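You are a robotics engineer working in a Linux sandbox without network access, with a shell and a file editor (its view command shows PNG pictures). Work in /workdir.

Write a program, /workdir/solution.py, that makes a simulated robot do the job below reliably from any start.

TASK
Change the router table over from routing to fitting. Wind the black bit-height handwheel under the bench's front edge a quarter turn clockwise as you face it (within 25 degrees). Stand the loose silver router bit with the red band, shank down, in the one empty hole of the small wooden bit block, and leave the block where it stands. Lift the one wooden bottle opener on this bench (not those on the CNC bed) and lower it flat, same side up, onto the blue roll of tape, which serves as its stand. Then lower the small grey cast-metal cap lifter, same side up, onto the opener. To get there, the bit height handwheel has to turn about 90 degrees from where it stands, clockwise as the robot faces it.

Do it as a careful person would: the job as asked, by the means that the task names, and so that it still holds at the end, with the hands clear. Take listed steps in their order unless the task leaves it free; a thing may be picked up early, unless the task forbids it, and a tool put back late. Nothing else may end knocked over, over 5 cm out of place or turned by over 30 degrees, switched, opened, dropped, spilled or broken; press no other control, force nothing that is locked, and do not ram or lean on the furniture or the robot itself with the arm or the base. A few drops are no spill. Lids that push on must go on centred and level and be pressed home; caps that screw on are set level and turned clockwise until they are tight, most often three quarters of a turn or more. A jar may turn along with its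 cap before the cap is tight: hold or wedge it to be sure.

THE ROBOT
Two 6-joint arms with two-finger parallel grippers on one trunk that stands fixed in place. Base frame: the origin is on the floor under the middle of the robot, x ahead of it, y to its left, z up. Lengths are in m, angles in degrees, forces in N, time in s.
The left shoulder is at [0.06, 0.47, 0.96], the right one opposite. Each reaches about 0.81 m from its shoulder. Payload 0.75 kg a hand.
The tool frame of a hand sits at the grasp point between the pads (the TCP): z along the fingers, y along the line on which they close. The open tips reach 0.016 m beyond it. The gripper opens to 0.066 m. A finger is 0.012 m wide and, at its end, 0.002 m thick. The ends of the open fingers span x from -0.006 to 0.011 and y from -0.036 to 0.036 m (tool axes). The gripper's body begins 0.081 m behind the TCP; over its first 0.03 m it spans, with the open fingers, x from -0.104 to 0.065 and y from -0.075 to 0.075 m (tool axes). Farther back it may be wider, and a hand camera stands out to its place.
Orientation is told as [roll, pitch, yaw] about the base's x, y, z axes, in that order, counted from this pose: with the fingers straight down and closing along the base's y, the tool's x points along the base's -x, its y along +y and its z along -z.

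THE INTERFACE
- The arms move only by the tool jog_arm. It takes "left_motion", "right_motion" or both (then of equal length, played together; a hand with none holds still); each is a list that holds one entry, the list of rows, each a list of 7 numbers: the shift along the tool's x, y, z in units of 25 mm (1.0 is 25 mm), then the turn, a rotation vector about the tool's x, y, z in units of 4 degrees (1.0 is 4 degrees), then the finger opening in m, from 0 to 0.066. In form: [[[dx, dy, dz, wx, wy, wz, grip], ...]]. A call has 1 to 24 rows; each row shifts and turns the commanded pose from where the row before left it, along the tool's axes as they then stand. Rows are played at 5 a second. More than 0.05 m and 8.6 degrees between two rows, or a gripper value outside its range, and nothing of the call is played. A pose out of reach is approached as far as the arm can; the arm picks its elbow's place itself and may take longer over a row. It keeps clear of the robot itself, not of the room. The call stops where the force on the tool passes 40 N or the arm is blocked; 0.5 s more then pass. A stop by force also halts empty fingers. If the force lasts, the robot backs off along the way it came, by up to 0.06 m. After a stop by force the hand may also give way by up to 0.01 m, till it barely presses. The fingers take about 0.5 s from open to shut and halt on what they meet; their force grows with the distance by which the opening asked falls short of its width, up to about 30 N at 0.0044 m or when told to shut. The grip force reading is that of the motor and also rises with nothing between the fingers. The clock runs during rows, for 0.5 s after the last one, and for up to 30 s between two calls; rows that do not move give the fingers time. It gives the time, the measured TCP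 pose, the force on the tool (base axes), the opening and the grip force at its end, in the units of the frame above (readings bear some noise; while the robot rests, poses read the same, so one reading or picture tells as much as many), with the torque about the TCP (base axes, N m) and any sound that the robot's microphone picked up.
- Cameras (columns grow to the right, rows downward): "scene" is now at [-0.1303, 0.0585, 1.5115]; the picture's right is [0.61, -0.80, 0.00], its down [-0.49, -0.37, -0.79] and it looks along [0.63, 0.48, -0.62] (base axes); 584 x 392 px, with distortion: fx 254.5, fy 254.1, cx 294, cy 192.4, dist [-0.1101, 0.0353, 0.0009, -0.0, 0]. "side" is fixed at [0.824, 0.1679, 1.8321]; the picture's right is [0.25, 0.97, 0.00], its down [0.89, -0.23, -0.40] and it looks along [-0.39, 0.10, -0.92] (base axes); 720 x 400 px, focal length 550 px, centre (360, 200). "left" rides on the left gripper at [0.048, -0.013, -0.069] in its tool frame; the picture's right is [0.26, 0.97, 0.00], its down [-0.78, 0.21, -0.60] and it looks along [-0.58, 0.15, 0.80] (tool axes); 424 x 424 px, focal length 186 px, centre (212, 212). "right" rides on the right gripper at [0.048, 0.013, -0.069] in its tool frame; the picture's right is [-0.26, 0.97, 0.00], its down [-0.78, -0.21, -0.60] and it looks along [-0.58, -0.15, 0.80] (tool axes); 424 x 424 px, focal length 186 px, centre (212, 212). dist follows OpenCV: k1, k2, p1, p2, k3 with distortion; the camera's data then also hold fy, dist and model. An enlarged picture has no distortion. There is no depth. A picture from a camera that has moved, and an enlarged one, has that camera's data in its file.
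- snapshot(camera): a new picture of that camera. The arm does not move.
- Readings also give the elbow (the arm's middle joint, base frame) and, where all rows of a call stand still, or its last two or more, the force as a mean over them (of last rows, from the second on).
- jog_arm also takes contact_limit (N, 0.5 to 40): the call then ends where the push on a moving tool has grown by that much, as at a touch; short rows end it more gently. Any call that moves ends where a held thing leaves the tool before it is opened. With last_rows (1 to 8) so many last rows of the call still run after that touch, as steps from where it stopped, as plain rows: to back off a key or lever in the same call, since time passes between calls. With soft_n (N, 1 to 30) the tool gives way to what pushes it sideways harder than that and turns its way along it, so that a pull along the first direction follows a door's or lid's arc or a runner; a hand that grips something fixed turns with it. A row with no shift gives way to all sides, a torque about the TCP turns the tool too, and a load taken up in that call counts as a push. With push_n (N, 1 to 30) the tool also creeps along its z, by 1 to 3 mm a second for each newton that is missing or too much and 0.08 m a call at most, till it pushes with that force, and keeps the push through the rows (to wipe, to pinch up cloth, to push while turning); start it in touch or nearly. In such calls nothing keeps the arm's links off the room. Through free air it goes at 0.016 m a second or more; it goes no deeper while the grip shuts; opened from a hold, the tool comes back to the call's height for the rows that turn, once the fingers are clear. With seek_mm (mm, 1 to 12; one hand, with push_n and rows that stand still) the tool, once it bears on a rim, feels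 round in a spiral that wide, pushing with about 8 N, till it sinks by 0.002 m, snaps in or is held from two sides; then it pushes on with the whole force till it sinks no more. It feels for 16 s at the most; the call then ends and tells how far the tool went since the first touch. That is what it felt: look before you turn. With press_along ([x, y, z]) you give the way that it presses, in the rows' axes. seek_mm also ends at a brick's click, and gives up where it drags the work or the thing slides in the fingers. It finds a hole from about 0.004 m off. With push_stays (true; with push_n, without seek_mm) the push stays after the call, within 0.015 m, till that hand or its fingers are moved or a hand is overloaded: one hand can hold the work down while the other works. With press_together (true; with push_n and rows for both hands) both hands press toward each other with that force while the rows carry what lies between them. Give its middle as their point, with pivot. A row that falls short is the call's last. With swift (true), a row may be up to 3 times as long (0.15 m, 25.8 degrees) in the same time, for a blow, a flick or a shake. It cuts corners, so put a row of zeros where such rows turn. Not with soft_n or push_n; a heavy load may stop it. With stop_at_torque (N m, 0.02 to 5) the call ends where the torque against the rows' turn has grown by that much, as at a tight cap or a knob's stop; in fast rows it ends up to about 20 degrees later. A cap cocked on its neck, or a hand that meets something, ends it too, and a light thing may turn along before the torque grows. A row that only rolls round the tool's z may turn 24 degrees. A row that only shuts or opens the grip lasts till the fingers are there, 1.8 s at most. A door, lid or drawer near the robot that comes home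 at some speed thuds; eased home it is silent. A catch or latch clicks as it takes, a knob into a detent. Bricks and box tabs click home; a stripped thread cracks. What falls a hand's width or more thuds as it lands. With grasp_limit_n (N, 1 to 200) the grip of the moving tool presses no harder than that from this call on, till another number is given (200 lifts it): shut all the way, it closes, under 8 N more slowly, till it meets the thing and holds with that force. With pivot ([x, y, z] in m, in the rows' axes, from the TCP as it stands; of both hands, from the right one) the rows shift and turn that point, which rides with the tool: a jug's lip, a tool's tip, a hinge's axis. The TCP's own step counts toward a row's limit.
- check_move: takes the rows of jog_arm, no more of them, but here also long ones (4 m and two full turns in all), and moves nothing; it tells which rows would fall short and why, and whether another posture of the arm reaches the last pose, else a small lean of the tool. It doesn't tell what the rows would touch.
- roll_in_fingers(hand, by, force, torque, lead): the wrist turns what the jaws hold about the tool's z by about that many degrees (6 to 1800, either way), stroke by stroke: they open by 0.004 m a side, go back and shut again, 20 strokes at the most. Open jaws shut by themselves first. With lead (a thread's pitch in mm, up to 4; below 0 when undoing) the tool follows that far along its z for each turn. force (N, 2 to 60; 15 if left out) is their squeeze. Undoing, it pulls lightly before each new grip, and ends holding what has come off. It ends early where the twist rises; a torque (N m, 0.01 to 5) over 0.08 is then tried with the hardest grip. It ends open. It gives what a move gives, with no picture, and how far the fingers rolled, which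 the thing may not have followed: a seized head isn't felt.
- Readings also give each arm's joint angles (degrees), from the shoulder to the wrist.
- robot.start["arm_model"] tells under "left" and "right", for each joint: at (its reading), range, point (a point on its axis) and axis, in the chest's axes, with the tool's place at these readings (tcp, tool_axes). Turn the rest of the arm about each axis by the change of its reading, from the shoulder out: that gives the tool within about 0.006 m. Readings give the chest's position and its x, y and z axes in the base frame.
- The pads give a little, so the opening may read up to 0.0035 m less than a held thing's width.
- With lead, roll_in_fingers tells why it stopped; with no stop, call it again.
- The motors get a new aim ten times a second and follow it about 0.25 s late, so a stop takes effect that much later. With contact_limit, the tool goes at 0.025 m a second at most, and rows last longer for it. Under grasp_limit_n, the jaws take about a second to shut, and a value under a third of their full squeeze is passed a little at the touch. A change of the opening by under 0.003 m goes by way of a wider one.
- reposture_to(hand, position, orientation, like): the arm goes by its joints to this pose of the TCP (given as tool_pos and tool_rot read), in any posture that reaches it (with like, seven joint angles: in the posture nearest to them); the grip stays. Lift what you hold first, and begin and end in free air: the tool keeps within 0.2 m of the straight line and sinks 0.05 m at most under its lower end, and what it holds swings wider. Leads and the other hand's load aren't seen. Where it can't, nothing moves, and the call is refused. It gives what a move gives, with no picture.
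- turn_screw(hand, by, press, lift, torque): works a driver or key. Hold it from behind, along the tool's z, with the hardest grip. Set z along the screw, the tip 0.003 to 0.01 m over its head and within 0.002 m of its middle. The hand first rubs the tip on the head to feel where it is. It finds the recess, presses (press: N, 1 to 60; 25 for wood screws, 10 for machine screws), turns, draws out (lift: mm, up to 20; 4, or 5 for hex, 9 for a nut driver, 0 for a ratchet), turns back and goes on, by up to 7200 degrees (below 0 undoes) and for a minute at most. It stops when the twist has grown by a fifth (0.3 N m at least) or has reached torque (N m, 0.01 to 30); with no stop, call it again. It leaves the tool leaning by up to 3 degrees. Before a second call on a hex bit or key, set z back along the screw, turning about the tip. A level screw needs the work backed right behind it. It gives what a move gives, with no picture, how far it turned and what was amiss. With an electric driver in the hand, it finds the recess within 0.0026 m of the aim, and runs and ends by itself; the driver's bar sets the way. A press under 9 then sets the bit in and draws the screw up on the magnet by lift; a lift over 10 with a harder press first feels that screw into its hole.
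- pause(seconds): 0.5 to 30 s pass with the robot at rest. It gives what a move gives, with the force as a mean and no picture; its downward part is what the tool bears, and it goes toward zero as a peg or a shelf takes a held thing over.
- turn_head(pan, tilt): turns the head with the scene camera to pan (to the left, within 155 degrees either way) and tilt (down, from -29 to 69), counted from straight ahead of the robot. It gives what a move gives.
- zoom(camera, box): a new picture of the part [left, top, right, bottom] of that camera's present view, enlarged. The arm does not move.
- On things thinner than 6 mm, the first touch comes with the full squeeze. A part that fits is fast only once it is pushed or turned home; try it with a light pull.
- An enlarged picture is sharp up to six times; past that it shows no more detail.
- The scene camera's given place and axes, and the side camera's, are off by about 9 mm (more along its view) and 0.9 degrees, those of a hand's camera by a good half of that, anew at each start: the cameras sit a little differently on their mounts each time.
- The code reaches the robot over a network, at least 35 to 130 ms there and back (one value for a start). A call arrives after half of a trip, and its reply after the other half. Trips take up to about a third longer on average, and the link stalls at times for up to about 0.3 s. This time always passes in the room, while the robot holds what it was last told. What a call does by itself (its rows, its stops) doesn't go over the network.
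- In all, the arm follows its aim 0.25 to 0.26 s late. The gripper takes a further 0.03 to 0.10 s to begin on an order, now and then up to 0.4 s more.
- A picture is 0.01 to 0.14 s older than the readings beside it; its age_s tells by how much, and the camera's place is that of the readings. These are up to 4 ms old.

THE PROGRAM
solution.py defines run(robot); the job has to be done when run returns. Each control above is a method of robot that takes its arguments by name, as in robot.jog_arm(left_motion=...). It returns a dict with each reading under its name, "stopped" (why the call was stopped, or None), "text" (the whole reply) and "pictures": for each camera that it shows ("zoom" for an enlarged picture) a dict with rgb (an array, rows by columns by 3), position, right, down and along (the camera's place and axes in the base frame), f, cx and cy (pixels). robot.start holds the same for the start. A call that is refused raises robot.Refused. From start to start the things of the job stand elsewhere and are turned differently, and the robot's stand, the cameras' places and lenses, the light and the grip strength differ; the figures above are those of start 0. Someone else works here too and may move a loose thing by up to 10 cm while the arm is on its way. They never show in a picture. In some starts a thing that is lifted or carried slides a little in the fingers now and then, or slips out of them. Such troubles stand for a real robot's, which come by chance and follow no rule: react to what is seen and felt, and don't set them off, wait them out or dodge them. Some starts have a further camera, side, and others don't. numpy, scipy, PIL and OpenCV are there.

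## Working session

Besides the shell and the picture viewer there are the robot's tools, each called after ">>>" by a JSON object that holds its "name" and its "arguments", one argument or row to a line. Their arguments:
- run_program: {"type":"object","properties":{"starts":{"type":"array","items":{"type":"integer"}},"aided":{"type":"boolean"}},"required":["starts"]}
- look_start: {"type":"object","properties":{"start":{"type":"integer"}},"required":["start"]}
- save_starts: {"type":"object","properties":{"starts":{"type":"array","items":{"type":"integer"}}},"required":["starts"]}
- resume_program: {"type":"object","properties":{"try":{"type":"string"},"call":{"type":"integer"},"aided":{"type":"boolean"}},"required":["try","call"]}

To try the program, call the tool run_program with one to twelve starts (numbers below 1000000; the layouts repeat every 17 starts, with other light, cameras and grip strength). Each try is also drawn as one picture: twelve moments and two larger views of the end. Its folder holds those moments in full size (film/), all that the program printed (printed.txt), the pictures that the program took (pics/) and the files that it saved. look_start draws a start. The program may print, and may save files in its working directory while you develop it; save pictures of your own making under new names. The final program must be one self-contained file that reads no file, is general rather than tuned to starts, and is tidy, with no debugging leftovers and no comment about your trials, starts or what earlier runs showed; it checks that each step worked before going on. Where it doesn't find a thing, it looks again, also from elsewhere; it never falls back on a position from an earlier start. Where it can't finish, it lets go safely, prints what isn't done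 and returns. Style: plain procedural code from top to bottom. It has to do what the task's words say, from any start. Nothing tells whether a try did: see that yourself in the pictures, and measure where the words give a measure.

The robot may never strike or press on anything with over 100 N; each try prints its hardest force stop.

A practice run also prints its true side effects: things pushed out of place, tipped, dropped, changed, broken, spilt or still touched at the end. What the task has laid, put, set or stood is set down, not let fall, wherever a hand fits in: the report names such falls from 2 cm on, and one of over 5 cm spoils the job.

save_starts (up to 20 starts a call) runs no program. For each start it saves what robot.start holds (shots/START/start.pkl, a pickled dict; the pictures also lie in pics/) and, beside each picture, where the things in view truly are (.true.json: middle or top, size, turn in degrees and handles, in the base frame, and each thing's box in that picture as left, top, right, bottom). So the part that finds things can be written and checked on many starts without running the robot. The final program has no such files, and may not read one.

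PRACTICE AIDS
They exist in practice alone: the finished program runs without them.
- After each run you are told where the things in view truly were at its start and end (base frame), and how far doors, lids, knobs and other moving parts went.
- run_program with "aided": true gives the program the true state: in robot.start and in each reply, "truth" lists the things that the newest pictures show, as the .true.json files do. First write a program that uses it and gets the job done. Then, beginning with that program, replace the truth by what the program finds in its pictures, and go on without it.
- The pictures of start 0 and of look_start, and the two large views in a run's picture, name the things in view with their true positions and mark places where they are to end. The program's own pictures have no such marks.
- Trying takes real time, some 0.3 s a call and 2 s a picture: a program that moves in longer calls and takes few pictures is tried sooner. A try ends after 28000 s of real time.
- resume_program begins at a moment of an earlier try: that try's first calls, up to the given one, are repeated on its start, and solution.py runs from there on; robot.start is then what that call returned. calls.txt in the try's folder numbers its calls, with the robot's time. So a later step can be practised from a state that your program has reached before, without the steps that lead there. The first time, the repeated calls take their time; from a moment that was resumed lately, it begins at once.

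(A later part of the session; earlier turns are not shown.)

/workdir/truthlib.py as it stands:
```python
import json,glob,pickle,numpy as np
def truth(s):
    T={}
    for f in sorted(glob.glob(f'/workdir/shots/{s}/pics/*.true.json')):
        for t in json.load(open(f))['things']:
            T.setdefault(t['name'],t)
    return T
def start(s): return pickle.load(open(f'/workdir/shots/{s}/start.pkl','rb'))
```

View /workdir/v/a.png

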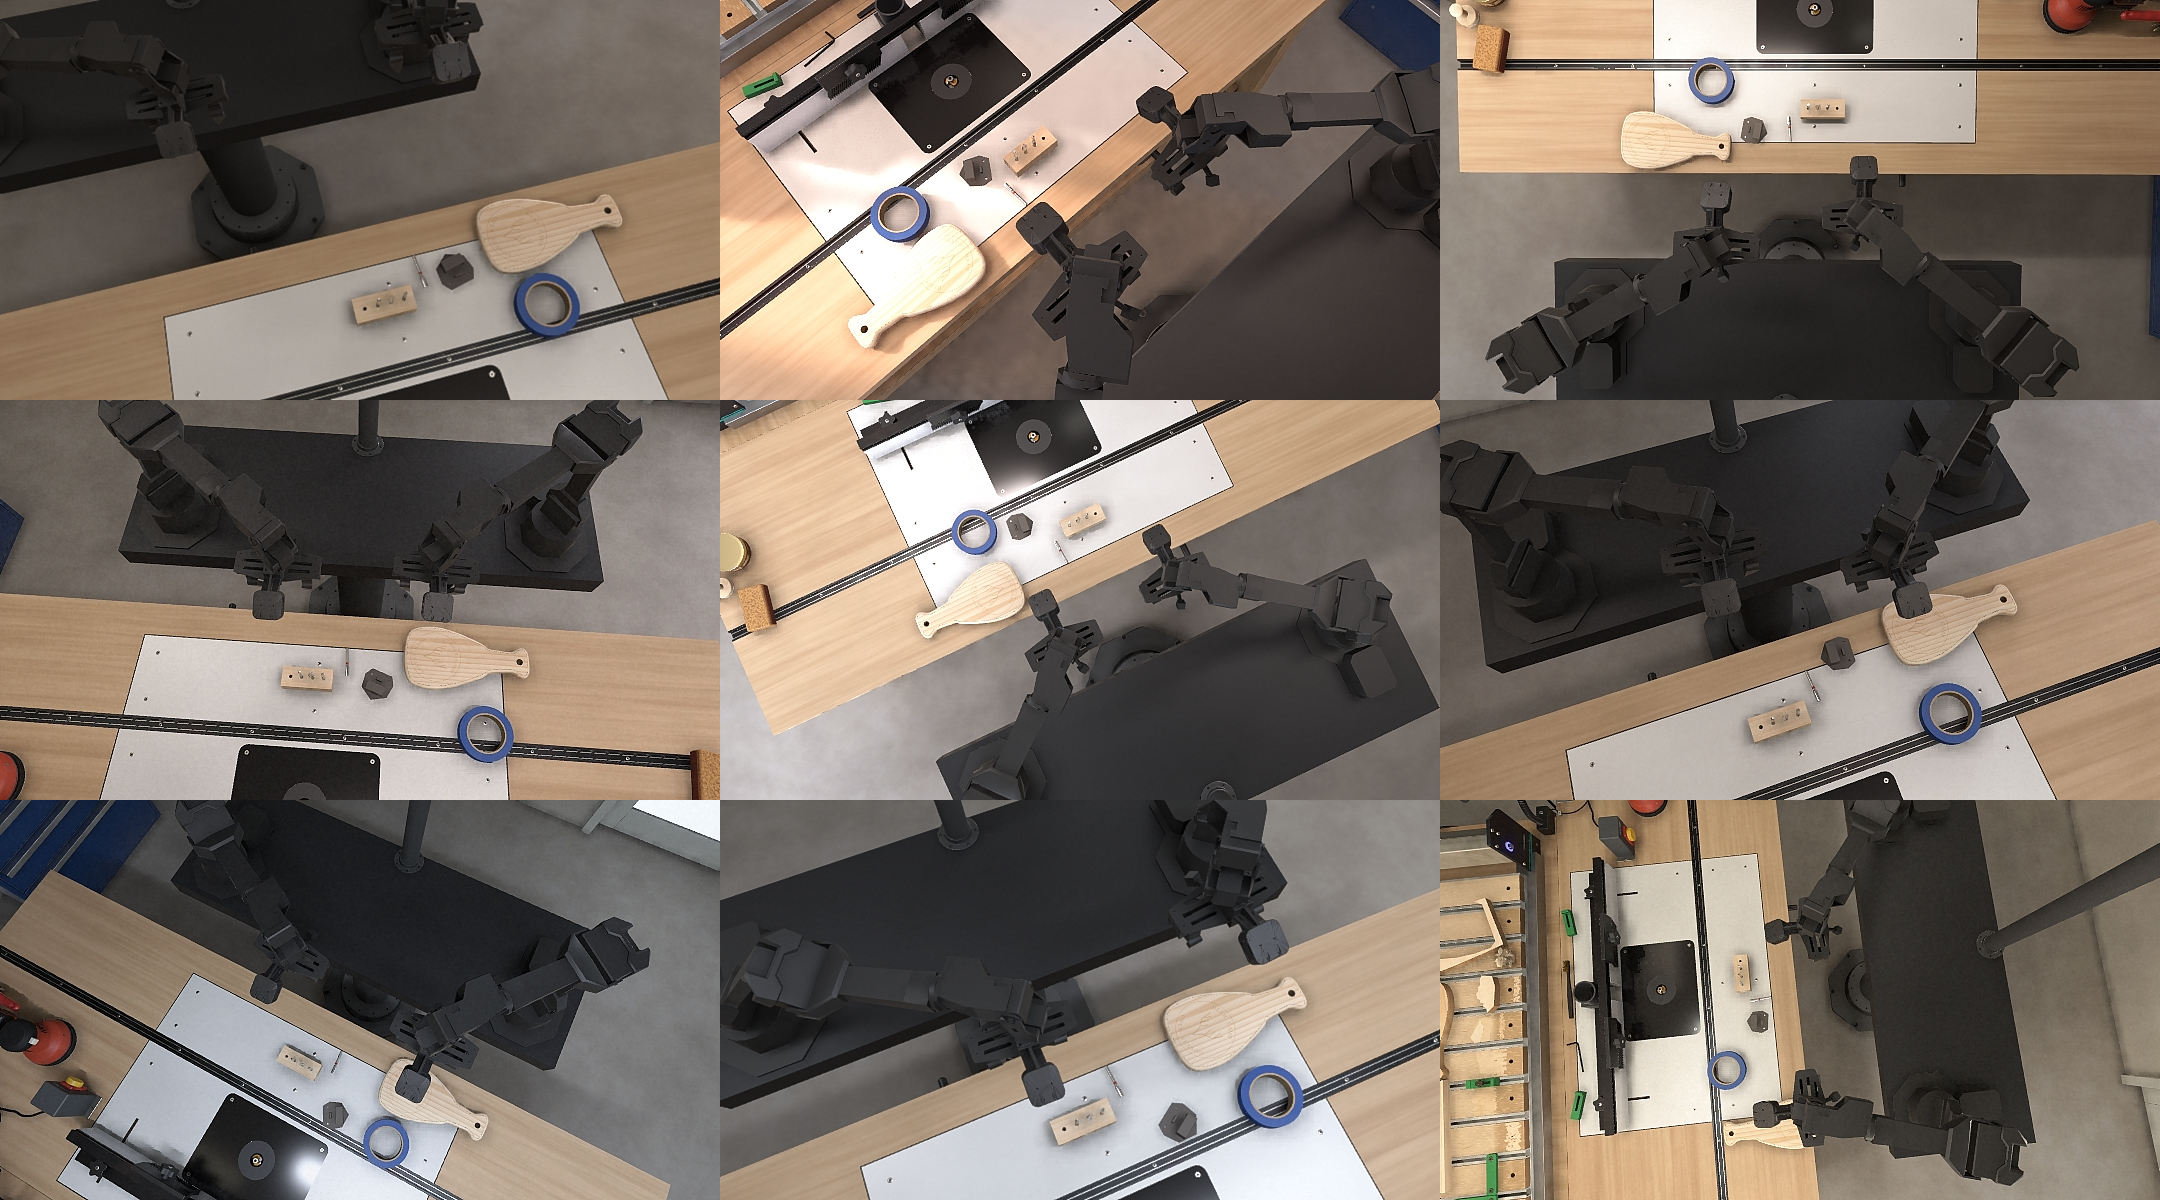

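View /workdir/v/b.png

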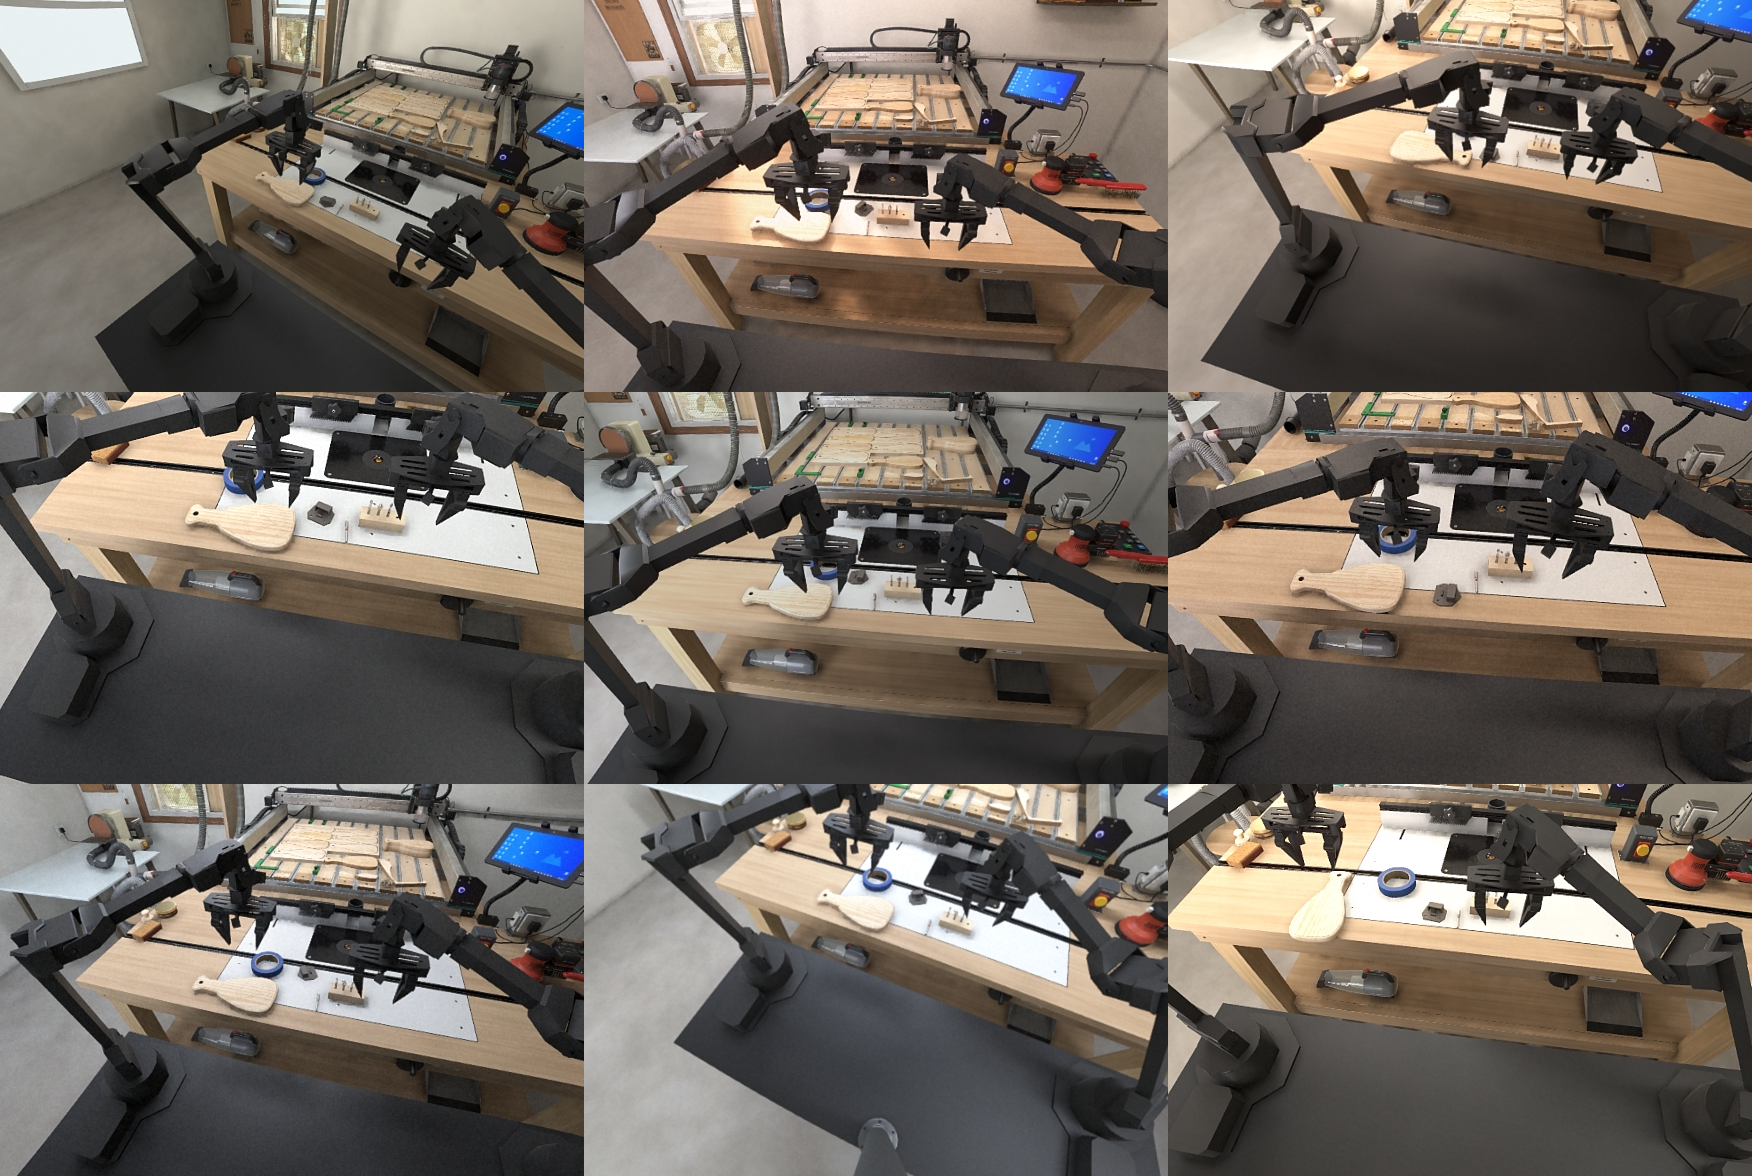

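```bash
cd /workdir; cat > solution.py <<'E'
import numpy as np, cv2, pickle
def proj(p,X):
    d=np.array(X)-p['position']; x=d@p['right']/(d@p['along']); y=d@p['down']/(d@p['along'])
    if 'dist' in p:
        k1,k2,p1,p2,k3=p['dist']; r=x*x+y*y; s=1+k1*r+k2*r*r
        x,y=x*s,y*s
    return p['cx']+p['f']*x, p['cy']+p.get('fy',p['f'])*y
def run(robot):
    print([m for m in dir(robot) if not m.startswith('_')])
    T={t['name']:t for t in robot.start['truth']}
    for cam in ('scene','side'):
        p=robot.start['pictures'][cam]
        for n,h in (('bit height handwheel',25),('straight bit',20),('bit block',25),('cast cap lifter',20),('rounded bottle opener',50)):
            u,v=proj(p,T[n]['centre'])
            if cam=='side': h*=2
            r=robot.zoom(camera=cam,box=[int(u-h),int(v-h),int(u+h),int(v+h)])
            z=r['pictures']['zoom']
            print(cam,n,{a:(b if a!='rgb' else b.shape) for a,b in z.items()})
    print(r['text'])
    r=robot.jog_arm(left_motion=[[[0,0,0,0,0,0,0.0]]*3])
    print(r['text'], list(r['pictures']))
    r=robot.snapshot(camera='left')
    print(r['text'], list(r))
    r=robot.check_move(left_motion=[[[0,0,20,0,0,0,0.0]]*3])
    print(r)
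    r=robot.turn_head(pan=10,tilt=45)
    print(r['text'], list(r['pictures']))
E
```

```text
(no output)
```

>>> {"name": "run_program", "arguments": {
  "starts": [1],
  "aided": true
}}

```text
start 1: the program ran to its end; ended at 3 s after 14 calls; force stops 0; side effects: none; picture: runs/002_start1/film.png
truly, at the start (base frame, m): bit height handwheel middle [0.475, -0.16, 0.749], turned to -0.0 degrees (shut 0.0, open 360.0); straight bit middle [0.572, 0.143, 0.834], turned 90.0 degrees; fourth bit hole top [0.62, 0.024, 0.838], turned 0.0 degrees; rounded bottle opener middle [0.55, 0.41, 0.839], turned -90.0 degrees; masking tape middle [0.691, 0.345, 0.842], turned -90.0 degrees; cast cap lifter middle [0.669, 0.175, 0.841], turned -30.0 degrees; ball-nose bit middle [0.62, 0.048, 0.871], turned 0.0 degrees; v-groove bit middle [0.62, 0.072, 0.869], turned 0.0 degrees; bit block middle [0.62, 0.06, 0.845], turned -90.0 degrees; end mill middle [0.62, 0.096, 0.871], turned 0.0 degrees
truly, at the end (base frame, m): bit height handwheel middle [0.475, -0.16, 0.749], turned to -0.0 degrees (shut 0.0, open 360.0); straight bit middle [0.572, 0.143, 0.834], turned 90.0 degrees; fourth bit hole top [0.62, 0.024, 0.838], turned 0.0 degrees; rounded bottle opener middle [0.55, 0.41, 0.839], turned -90.0 degrees; masking tape middle [0.691, 0.345, 0.842], turned -90.0 degrees; cast cap lifter middle [0.669, 0.175, 0.841], turned -30.0 degrees; ball-nose bit middle [0.62, 0.048, 0.871], turned 0.0 degrees; v-groove bit middle [0.62, 0.072, 0.869], turned 0.0 degrees; bit block middle [0.62, 0.06, 0.845], turned -90.0 degrees; end mill middle [0.62, 0.096, 0.871], turned 0.0 degrees
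truly, parts that move: bit height handwheel turns from 0 (shut) to 360 (open) degrees: -0 at the start, -0 to -0 on the way, -0 at the end
w 2: joint 2 at its end (1 is at the shoulder); short by 0.366 m and 0.0 degrees; no clear posture reaches the last pose from here)', 'left hand would fall short': 'row 2, 3 (row 2: joint 2 at its end (1 is at the shoulder); short by 0.366 m and 0.0 degrees; no clear posture reaches the last pose from here)', 'truth': [{'name': 'bit height handwheel', 'centre': [0.475, -0.16, 0.749], 'handles': [[0.446, -0.16, 0.773]], 'moves': 'turns', 'axis': [1.0, 0.0, 0.0], 'pivot': [0.486, -0.16, 0.745], 'now': -0.0, 'shut_open': [0.0, 360.0]}, {'name': 'straight bit', 'centre': [0.572, 0.143, 0.834], 'size': [0.01, 0.01, 0.064], 'yaw': 90.0, 'tilt': 88, 'foot_top_z': [0.827, 0.842]}, {'name': 'fourth bit hole', 'top': [0.62, 0.024, 0.838], 'size': [0.008, 0.008], 'yaw': 0.0}, {'name': 'rounded bottle opener', 'centre': [0.55, 0.41, 0.839], 'size': [0.28, 0.146, 0.019], 'yaw': -90.0, 'tilt': 0, 'foot_top_z': [0.83, 0.849]}, {'name': 'masking tape', 'centre': [0.691, 0.345, 0.842], 'size': [0.112, 0.112, 0.025], 'yaw': -90.0, 'tilt': 0, 'foot_top_z': [0.83, 0.855]}, {'name': 'cast cap lifter', 'centre': [0.669, 0.175, 0.841], 'size': [0.068, 0.066, 0.023], 'yaw': -30.0, 'tilt': 0, 'foot_top_z': [0.83, 0.853]}, {'name': 'ball-nose bit', 'centre': [0.62, 0.048, 0.871], 'size': [0.006, 0.006, 0.066], 'yaw': 0.0, 'tilt': 0, 'foot_top_z': [0.838, 0.904]}, {'name': 'v-groove bit', 'centre': [0.62, 0.072, 0.869], 'size': [0.013, 0.013, 0.063], 'yaw': 0.0, 'tilt': 0, 'foot_top_z': [0.838, 0.901]}, {'name': 'bit block', 'centre': [0.62, 0.06, 0.845], 'size': [0.11, 0.044, 0.03], 'yaw': -90.0, 'tilt': 0, 'foot_top_z': [0.83, 0.86]}, {'name': 'end mill', 'centre':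 [0.62, 0.096, 0.871], 'size': [0.006, 0.006, 0.066], 'yaw': 0.0, 'tilt': 0, 'foot_top_z': [0.838, 0.904]}], 'pictures': {}}
time_s: 3.4
left_tool_pos: [0.2927, 0.2005, 1.1414]
left_tool_rot: [0.5, 0.4, 0.0]
left_ft_force: [0.5, -1.4, 1.0]
left_moment: [0.17, 0.0, 0.04]
left_grip_width: 0.0
left_grasp_force: 18.4
left_joint angles: [49.2, 2.0, 0.0, 71.8, 0.0, 106.8, 49.1]
left_elbow: [0.1059, 0.417, 1.2581]
right_tool_pos: [0.3469, -0.0714, 1.0223]
right_tool_rot: [-0.8, 0.4, 0.0]
right_ft_force: [0.1, 0.3, 0.2]
right_moment: [0.04, 0.09, -0.01]
right_grip_width: 0.0659
right_grasp_force: 0.0
right_joint angles: [54.3, 28.5, 0.0, 56.3, -0.1, 96.1, 54.2]
right_elbow: [0.1741, -0.3109, 1.1949]
chest position: [0.0, -0.0, 0.9599]
chest axes: [[1.0, 0.0, 0.0], [0.0, 1.0, 0.0], [0.0, 0.0, 1.0]]
head pan, tilt: [9.9, 45.0] []
```

```bash
cd /workdir; ls runs runs/002_start1 runs/002_start1/*/; cut -c1-400 runs/002_start1/printed.txt | head -70; cat runs/002_start1/calls.txt
```

```text
runs:
002_start1

runs/002_start1:
calls.txt
film
film.png
pics
printed.txt
solution.py

runs/002_start1/film/:
00_0s.png
01_0s.png
02_0s.png
03_0s.png
04_0s.png
05_0s.png
06_3s.png
07_3s.png
08_3s.png
09_3s.png
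10_3s.png
11_3s.png

runs/002_start1/pics/:
000_left.json
000_left.png
000_right.json
000_right.png
000_scene.json
000_scene.png
000_side.json
000_side.png
001_zoom.json
001_zoom.png
002_zoom.json
002_zoom.png
003_zoom.json
003_zoom.png
004_zoom.json
004_zoom.png
005_zoom.json
005_zoom.png
006_zoom.json
006_zoom.png
007_zoom.json
007_zoom.png
008_zoom.json
008_zoom.png
009_zoom.json
009_zoom.png
010_zoom.json
010_zoom.png
012_left.json
012_left.png
['Refused', 'start']
scene bit height handwheel {'position': array([-0.111,  0.011,  1.512]), 'right': array([ 0.1136, -0.9935,  0.    ]), 'down': array([-0.6073, -0.0694, -0.7915]), 'along': array([ 0.7863,  0.0899, -0.6112]), 'f': 2111.8, 'cx': -256.5, 'cy': -403.6, 'age_s': 0.023, 'rgb': (391, 584, 3)}
scene straight bit {'position': array([-0.111,  0.011,  1.512]), 'right': array([ 0.1136, -0.9935,  0.    ]), 'down': array([-0.6073, -0.0694, -0.7915]), 'along': array([ 0.7863,  0.0899, -0.6112]), 'f': 2745.4, 'cx': 448.1, 'cy': -122.8, 'age_s': 0.04, 'rgb': (391, 584, 3)}
scene bit block {'position': array([-0.111,  0.011,  1.512]), 'right': array([ 0.1136, -0.9935,  0.    ]), 'down': array([-0.6073, -0.0694, -0.7915]), 'along': array([ 0.7863,  0.0899, -0.6112]), 'f': 2202.1, 'cx': 221.4, 'cy': 18.8, 'age_s': 0.033, 'rgb': (391, 584, 3)}
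scene cast cap lifter {'position': array([-0.111,  0.011,  1.512]), 'right': array([ 0.1136, -0.9935,  0.    ]), 'down': array([-0.6073, -0.0694, -0.7915]), 'along': array([ 0.7863,  0.0899, -0.6112]), 'f': 2757.6, 'cx': 497.3, 'cy': 82.0, 'age_s': 0.027, 'rgb': (391, 584, 3)}
scene rounded bottle opener {'position': array([-0.111,  0.011,  1.512]), 'right': array([ 0.1136, -0.9935,  0.    ]), 'down': array([-0.6073, -0.0694, -0.7915]), 'along': array([ 0.7863,  0.0899, -0.6112]), 'f': 1069.7, 'cx': 653.4, 'cy': 79.6, 'age_s': 0.044, 'rgb': (391, 584, 3)}
side bit height handwheel {'position': array([0.228 , 0.27  , 1.8472]), 'right': array([-0.6661, -0.7459,  0.    ]), 'down': array([-0.7111,  0.6351, -0.3016]), 'along': array([ 0.225 , -0.2009, -0.9534]), 'f': 2044.5, 'cx': 92.0, 'cy': 404.0, 'age_s': 0.053, 'rgb': (400, 720, 3)}
side straight bit {'position': array([0.228 , 0.27  , 1.8472]), 'right': array([-0.6661, -0.7459,  0.    ]), 'down': array([-0.7111,  0.6351, -0.3016]), 'along': array([ 0.225 , -0.2009, -0.9534]), 'f': 2555.6, 'cx': 685.0, 'cy': 250.0, 'age_s': 0.036, 'rgb': (400, 720, 3)}
side bit block {'position': array([0.228 , 0.27  , 1.8472]), 'right': array([-0.6661, -0.7459,  0.    ]), 'down': array([-0.7111,  0.6351, -0.3016]), 'along': array([ 0.225 , -0.2009, -0.9534]), 'f': 2044.5, 'cx': 560.0, 'cy': 408.0, 'age_s': 0.03, 'rgb': (400, 720, 3)}
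side cast cap lifter {'position': array([0.228 , 0.27  , 1.8472]), 'right': array([-0.6661, -0.7459,  0.    ]), 'down': array([-0.7111,  0.6351, -0.3016]), 'along': array([ 0.225 , -0.2009, -0.9534]), 'f': 2555.6, 'cx': 890.0, 'cy': 370.0, 'age_s': 0.047, 'rgb': (400, 720, 3)}
side rounded bottle opener {'position': array([0.228 , 0.27  , 1.8472]), 'right': array([-0.6661, -0.7459,  0.    ]), 'down': array([-0.7111,  0.6351, -0.3016]), 'along': array([ 0.225 , -0.2009, -0.9534]), 'f': 1022.2, 'cx': 686.0, 'cy': 34.0, 'age_s': 0.04, 'rgb': (400, 720, 3)}
2.00 times; it has an f, cx and cy of its own
time_s: 2.1
left_tool_pos: [0.2927, 0.2004, 1.1414]
left_tool_rot: [0.5, 0.4, 0.0]
left_ft_force: [0.6, -0.9, 1.1]
left_mean force: [1.07, -1.51, 1.96]
left_moment: [0.16, 0.01, 0.02]
left_grip_width: 0.0
left_grasp_force: 19.0
left_joint angles: [49.2, 2.0, 0.0, 71.8, 0.0, 106.8, 49.1]
left_elbow: [0.1059, 0.417, 1.2581]
right_tool_pos: [0.3469, -0.0714, 1.0223]
right_tool_rot: [-0.8, 0.4, 0.0]
right_ft_force: [0.6, -0.2, 0.3]
right_mean force: [0.25, 0.48, 0.26]
right_moment: [-0.03, 0.09, 0.01]
right_grip_width: 0.0659
right_grasp_force: 0.1
right_joint angles: [54.3, 28.5, 0.0, 56.3, 0.0, 96.1, 54.2]
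right_elbow: [0.1741, -0.3109, 1.1949]
left joints allow a turn about the tool's z of: [220.0, -120.0]
chest position: [0.0, -0.0, 0.9599]
chest axes: [[1.0, 0.0, 0.0], [0.0, 1.0, 0.0], [0.0, 0.0, 1.0]]
head pan, tilt: [6.5, 37.7] []
taken ['stopped', 'text', 'taken', 'truth', 'pictures']
{'stopped': None, 'text': 'left hand would fall short: row 2, 3 (row 2: joint 2 at its end (1 is at the shoulder); short by 0.366 m and 0.0 degrees; no clear posture reaches the last pose from here)', 'left hand would fall short': 'row 2, 3 (row 2: joint 2 at its end (1 is at the shoulder); short by 0.366 m and 0.0 degrees; no clear posture reaches the last pose from here)', 'truth': [{'name': 'bi
time_s: 3.4
left_tool_pos: [0.2927, 0.2005, 1.1414]
left_tool_rot: [0.5, 0.4, 0.0]
left_ft_force: [0.5, -1.4, 1.0]
left_moment: [0.17, 0.0, 0.04]
left_grip_width: 0.0
left_grasp_force: 18.4
left_joint angles: [49.2, 2.0, 0.0, 71.8, 0.0, 106.8, 49.1]
left_elbow: [0.1059, 0.417, 1.2581]
right_tool_pos: [0.3469, -0.0714, 1.0223]
right_tool_rot: [-0.8, 0.4, 0.0]
right_ft_force: [0.1, 0.3, 0.2]
right_moment: [0.04, 0.09, -0.01]
right_grip_width: 0.0659
right_grasp_force: 0.0
right_joint angles: [54.3, 28.5, 0.0, 56.3, -0.1, 96.1, 54.2]
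right_elbow: [0.1741, -0.3109, 1.1949]
chest position: [0.0, -0.0, 0.9599]
chest axes: [[1.0, 0.0, 0.0], [0.0, 1.0, 0.0], [0.0, 0.0, 1.0]]
head pan, tilt: [9.9, 45.0] []
1 0.1 s zoom
2 0.1 s zoom
3 0.2 s zoom
4 0.2 s zoom
5 0.3 s zoom
6 0.3 s zoom
7 0.4 s zoom
8 0.5 s zoom
9 0.5 s zoom
10 0.6 s zoom
11 2.1 s jog_arm
12 2.2 s snapshot
13 2.2 s check_move
14 3.4 s turn_head
```

```bash
cd /workdir; cat > mont.py <<'E'
import sys,cv2,numpy as np,os
def mont(files,out,cols=3,w=None,label=True):
    ims=[cv2.imread(f) if isinstance(f,str) else f for f in files]
    W=w or max(i.shape[1] for i in ims)
    ims=[cv2.resize(i,(W,int(i.shape[0]*W/i.shape[1])),interpolation=cv2.INTER_AREA if W<i.shape[1] else cv2.INTER_CUBIC) for i in ims]
    H=max(i.shape[0] for i in ims)
    rows=(len(ims)+cols-1)//cols
    M=np.zeros((rows*H,cols*W,3),np.uint8)
    for k,i in enumerate(ims):
        i=i.copy()
        if label and isinstance(files[k],str):
            t=files[k].replace('runs/','').replace('pics/','').replace('.png','')
            cv2.putText(i,t,(3,14),0,0.45,(0,0,0),3);cv2.putText(i,t,(3,14),0,0.45,(0,255,255),1)
        M[k//cols*H:k//cols*H+i.shape[0],k%cols*W:k%cols*W+W]=i
    cv2.imwrite(out,M)
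if __name__=='__main__':
    mont(sys.argv[4:],sys.argv[1],int(sys.argv[2]),int(sys.argv[3]) or None)
E
python3 mont.py v/a.png 3 640 runs/002_start1/pics/0*zoom.png runs/002_start1/pics/012_left.png runs/002_start1/pics/000_left.png
```

```text
(no output)
```

View /workdir/v/a.png

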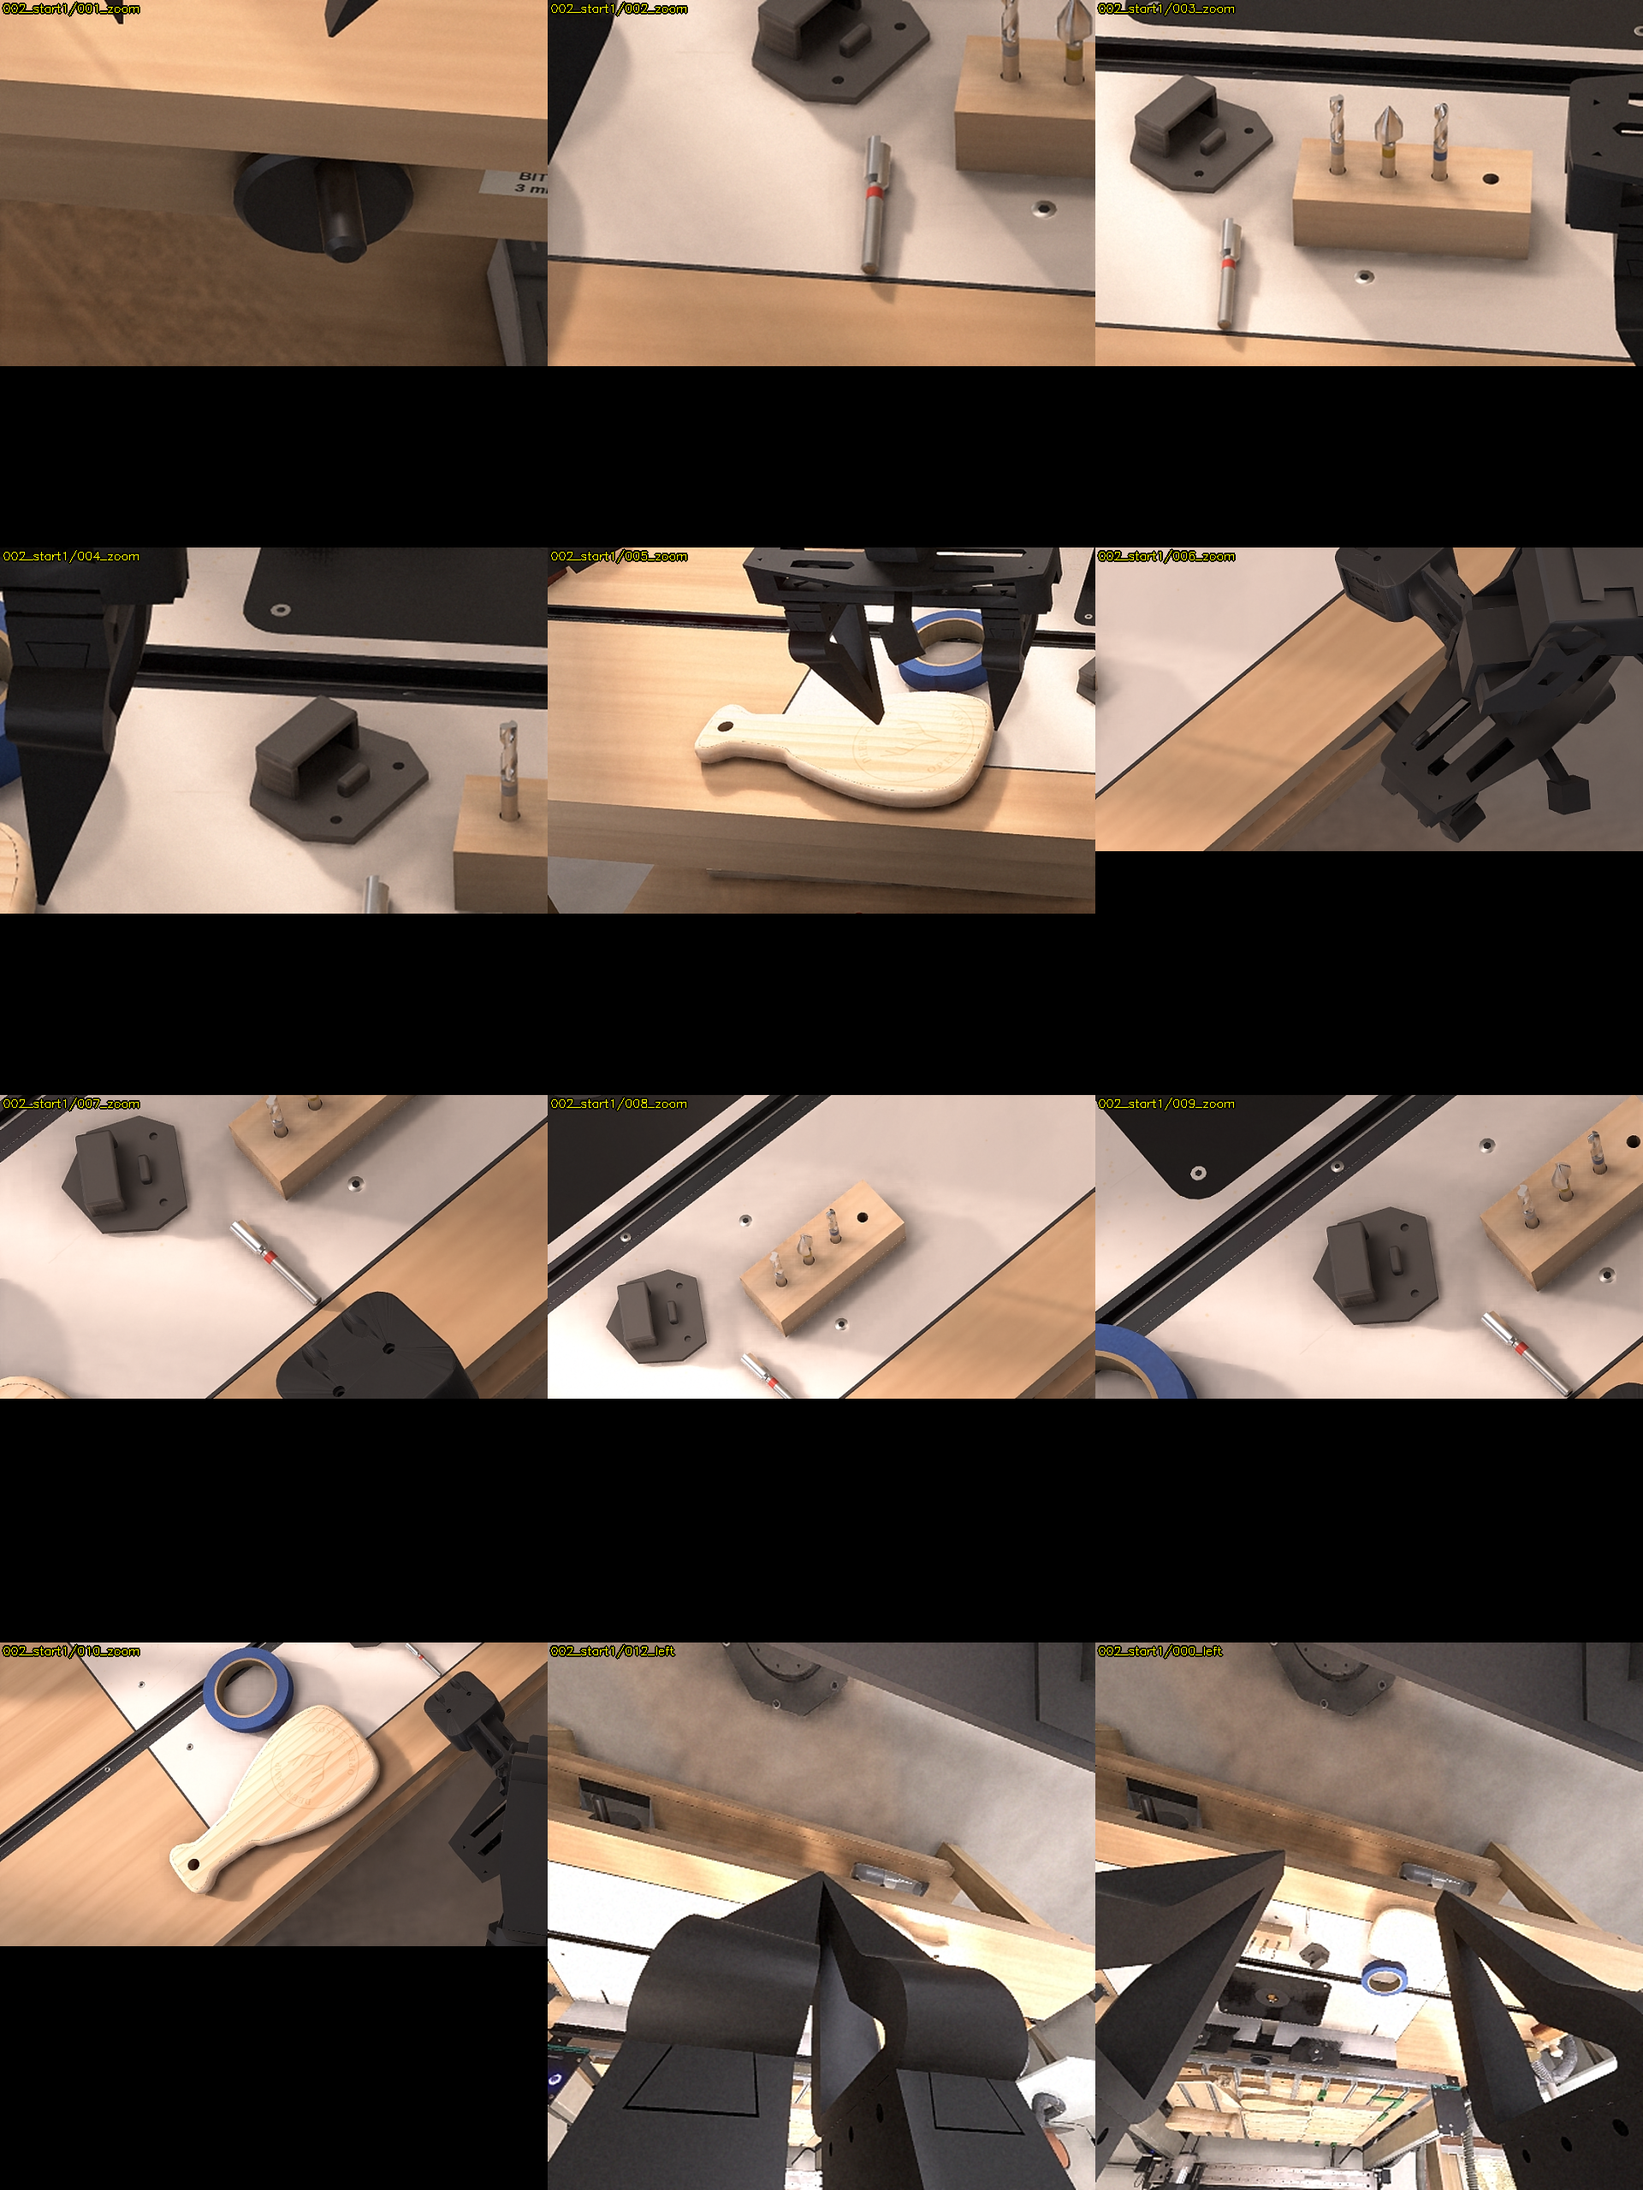

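```bash
cd /workdir; python3 -c "
from truthlib import *
from scipy.spatial.transform import Rotation as Rot
np.set_printoptions(precision=4,suppress=True,linewidth=150)
for s in (0,1,2,9):
  S=start(s)
  for h in ('left','right'):
    m=S['arm_model'][h]; P=np.array(m['point']);A=np.array(m['axis']); at=np.radians(m['at'])
    tcp=np.array(m['tcp']); R=np.array(m['tool_axes']).T
    P=P.copy();A=A.copy()
    for j in range(7):
        if j==2: continue
        r=Rot.from_rotvec(-A[j]/np.linalg.norm(A[j])*at[j]).as_matrix()
        for k in range(j+1,7):
            P[k]=P[j]+r@(P[k]-P[j]); A[k]=r@A[k]
        tcp=P[j]+r@(tcp-P[j]); R=r@R
    if s==0: print(h);print(np.hstack([P,A]));print(R)
    print(tcp)
"

```

```text
left
[[ 0.06    0.47   -0.048   0.      0.     -1.    ]
 [ 0.06    0.47   -0.     -0.      1.      0.    ]
 [ 0.06    0.47   -0.      0.      0.      0.    ]
 [ 0.1195  0.47    0.3    -0.      1.      0.    ]
 [ 0.1195  0.4701  0.5001  0.     -0.0001 -1.    ]
 [ 0.1195  0.47    0.6     0.      1.      0.    ]
 [ 0.1194  0.47    0.7049  0.0001 -0.     -1.    ]]
[[ 1.      0.0008 -0.0009]
 [-0.0008  1.      0.    ]
 [ 0.0009 -0.      1.    ]]
[0.1193 0.47   0.7999]
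right
[[ 0.06   -0.47   -0.0481  0.      0.      1.    ]
 [ 0.06   -0.47   -0.      0.0001  1.      0.    ]
 [ 0.06   -0.47   -0.      0.      0.      0.    ]
 [ 0.1195 -0.47    0.3     0.0001  1.     -0.    ]
 [ 0.1195 -0.47    0.5     0.      0.0001  1.    ]
 [ 0.1196 -0.47    0.6001  0.      1.      0.    ]
 [ 0.1197 -0.47    0.7048  0.0001 -0.      1.    ]]
[[ 1.     -0.0007 -0.0007]
 [ 0.0007  1.     -0.    ]
 [ 0.0007  0.      1.    ]]
[ 0.1196 -0.47    0.7998]
[0.1194 0.47   0.7997]
[ 0.1194 -0.47    0.7997]
[0.1195 0.47   0.7998]
[ 0.1195 -0.47    0.7997]
[0.1194 0.47   0.7997]
[ 0.1195 -0.47    0.7998]
```

```bash
cd /workdir; mkdir -p dev; cat > dev/kin.py <<'E'
import numpy as np, cv2, pickle
from scipy.spatial.transform import Rotation
np.set_printoptions(precision=4,suppress=True,linewidth=160)
SIGN={'left':-1,'right':1}
SHOULDER={'left':np.array([0.06,0.47,0.96]),'right':np.array([0.06,-0.47,0.96])}
DOWN=np.diag([-1.,1.,-1.])
LIM=np.array([[-175,175],[-104,70],[2,178],[-175,175],[-105,126],[-175,175]],float)
def rx(a): return Rotation.from_euler('x',a,degrees=True).as_matrix()
def ry(a): return Rotation.from_euler('y',a,degrees=True).as_matrix()
def rz(a): return Rotation.from_euler('z',a,degrees=True).as_matrix()
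def rpy(a): return Rotation.from_euler('xyz',a,degrees=True).as_matrix()@DOWN
def torpy(R): return Rotation.from_matrix(R@DOWN).as_euler('xyz',degrees=True)
def rvec(R): return Rotation.from_matrix(R).as_rotvec()
def rmat(v): return Rotation.from_rotvec(v).as_matrix()
def fk(h,q):
    s=SIGN[h]
    R=rz(s*q[0])@ry(q[1]); p=SHOULDER[h]+R@[0.0595,0,0.3]
    R=R@ry(q[2]); p=p+R@[0,0,0.3]
    R=R@rz(s*q[3])@ry(q[4])@rz(s*q[5])
    return p+R@[0,0,0.1997],R
def ik(h,p,R,flip=False):
    s=SIGN[h]; w=p-0.1997*R[:,2]-SHOULDER[h]
    q0=np.arctan2(w[1],w[0]); r=np.hypot(w[0],w[1]); d=np.hypot(r,w[2]); a=np.hypot(.0595,.3); off=np.arctan2(.0595,.3)
    c=(d*d-a*a-.09)/(2*a*.3)
    if abs(c)>1: return None
    e=np.arccos(c); q1=np.arctan2(r,w[2])-np.arctan2(.3*np.sin(e),a+.3*np.cos(e))-off; q2=e+off
    M=(rz(np.degrees(q0))@ry(np.degrees(q1+q2))).T@R
    f=-1 if flip else 1
    q4=f*np.arccos(np.clip(M[2,2],-1,1)); q3=np.arctan2(f*M[1,2],f*M[0,2]); q5=np.arctan2(f*M[2,1],-f*M[2,0])
    return np.degrees([s*q0,q1,q2,s*q3,q4,s*q5])
def joints(r,h): return np.delete(np.array(r[h+'_joint angles']),2)
def pose(r,h): return np.array(r[h+'_tool_pos']),rpy(r[h+'_tool_rot'])
def rows_between(p0,R0,p1,R1,grip,step=0.03,ang=6):
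    w=rvec(R0.T@R1); n=max(1,int(np.ceil(max(np.linalg.norm(p1-p0)/step,np.degrees(np.linalg.norm(w))/ang))))
    out=[];R=R0
    for i in range(n):
        out.append([*map(float,R.T@(p1-p0)/n/0.025),*map(float,np.degrees(w)/n/4),float(grip)]); R=R@rmat(w/n)
    return out
def proj(p,X):
    d=np.array(X)-p['position']; x=d@p['right']/(d@p['along']); y=d@p['down']/(d@p['along'])
    if 'dist' in p:
        k1,k2,p1,p2,k3=p['dist']; r=x*x+y*y; s=1+k1*r+k2*r*r
        x,y=x*s+2*p1*x*y+p2*(r+2*x*x),y*s+p1*(r+2*y*y)+2*p2*x*y
    return np.stack([p['cx']+p['f']*x, p['cy']+p.get('fy',p['f'])*y],-1)
E
cat > dev/e1.py <<'E'
def run(robot):
    r=robot.start; h='left'
    p,R=pose(r,h); print(ik(h,p,R),joints(r,h))
    cmd=[p,R]
    def go(p1,R1,extra=0,**k):
        rows=rows_between(*cmd,np.array(p1),R1,0.066,**k)+[[0,0,0,0,0,0,0.066]]*extra
        r=robot.jog_arm(**{h+'_motion':[rows]}); cmd[:]=np.array(p1),R1
        p,R=pose(r,h)
        print(r['time_s'],r['stopped'],cmd[0],'err mm',np.round((p-cmd[0])*1e3,1),'deg',np.round(np.degrees(rvec(R@R1.T)),1),'dq',np.round(joints(r,h)-ik(h,*cmd),1),r[h+'_ft_force'])
        return r
    go(p,R); go(p,R)
    P=np.array([0.5,0.2,1.0])
    go(P,DOWN); go(P,DOWN); go(P,DOWN,extra=5); go(P,DOWN,extra=5)
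    for ax in range(3):
        print('axis',ax)
        for d in [1]*6+[-1]*8:
            P=P+np.eye(3)[ax]*0.001*d; go(P,DOWN)
    print('big')
    for ax in range(3):
        for d in [1,1,-1,-1]:
            P=P+np.eye(3)[ax]*0.02*d; go(P,DOWN)
    r=robot.pause(seconds=5); print(pose(r,h)[0]-cmd[0])
    r=robot.reposture_to(hand=h,position=[0.5,0.3,1.0],orientation=[0,-30,0]); print(r['text'])
    cmd[:]=np.array([0.5,0.3,1.0]),rpy([0,-30,0])
    go(*cmd); go(*cmd)
E
cat dev/kin.py dev/e1.py > solution.py
```

```text
(no output)
```

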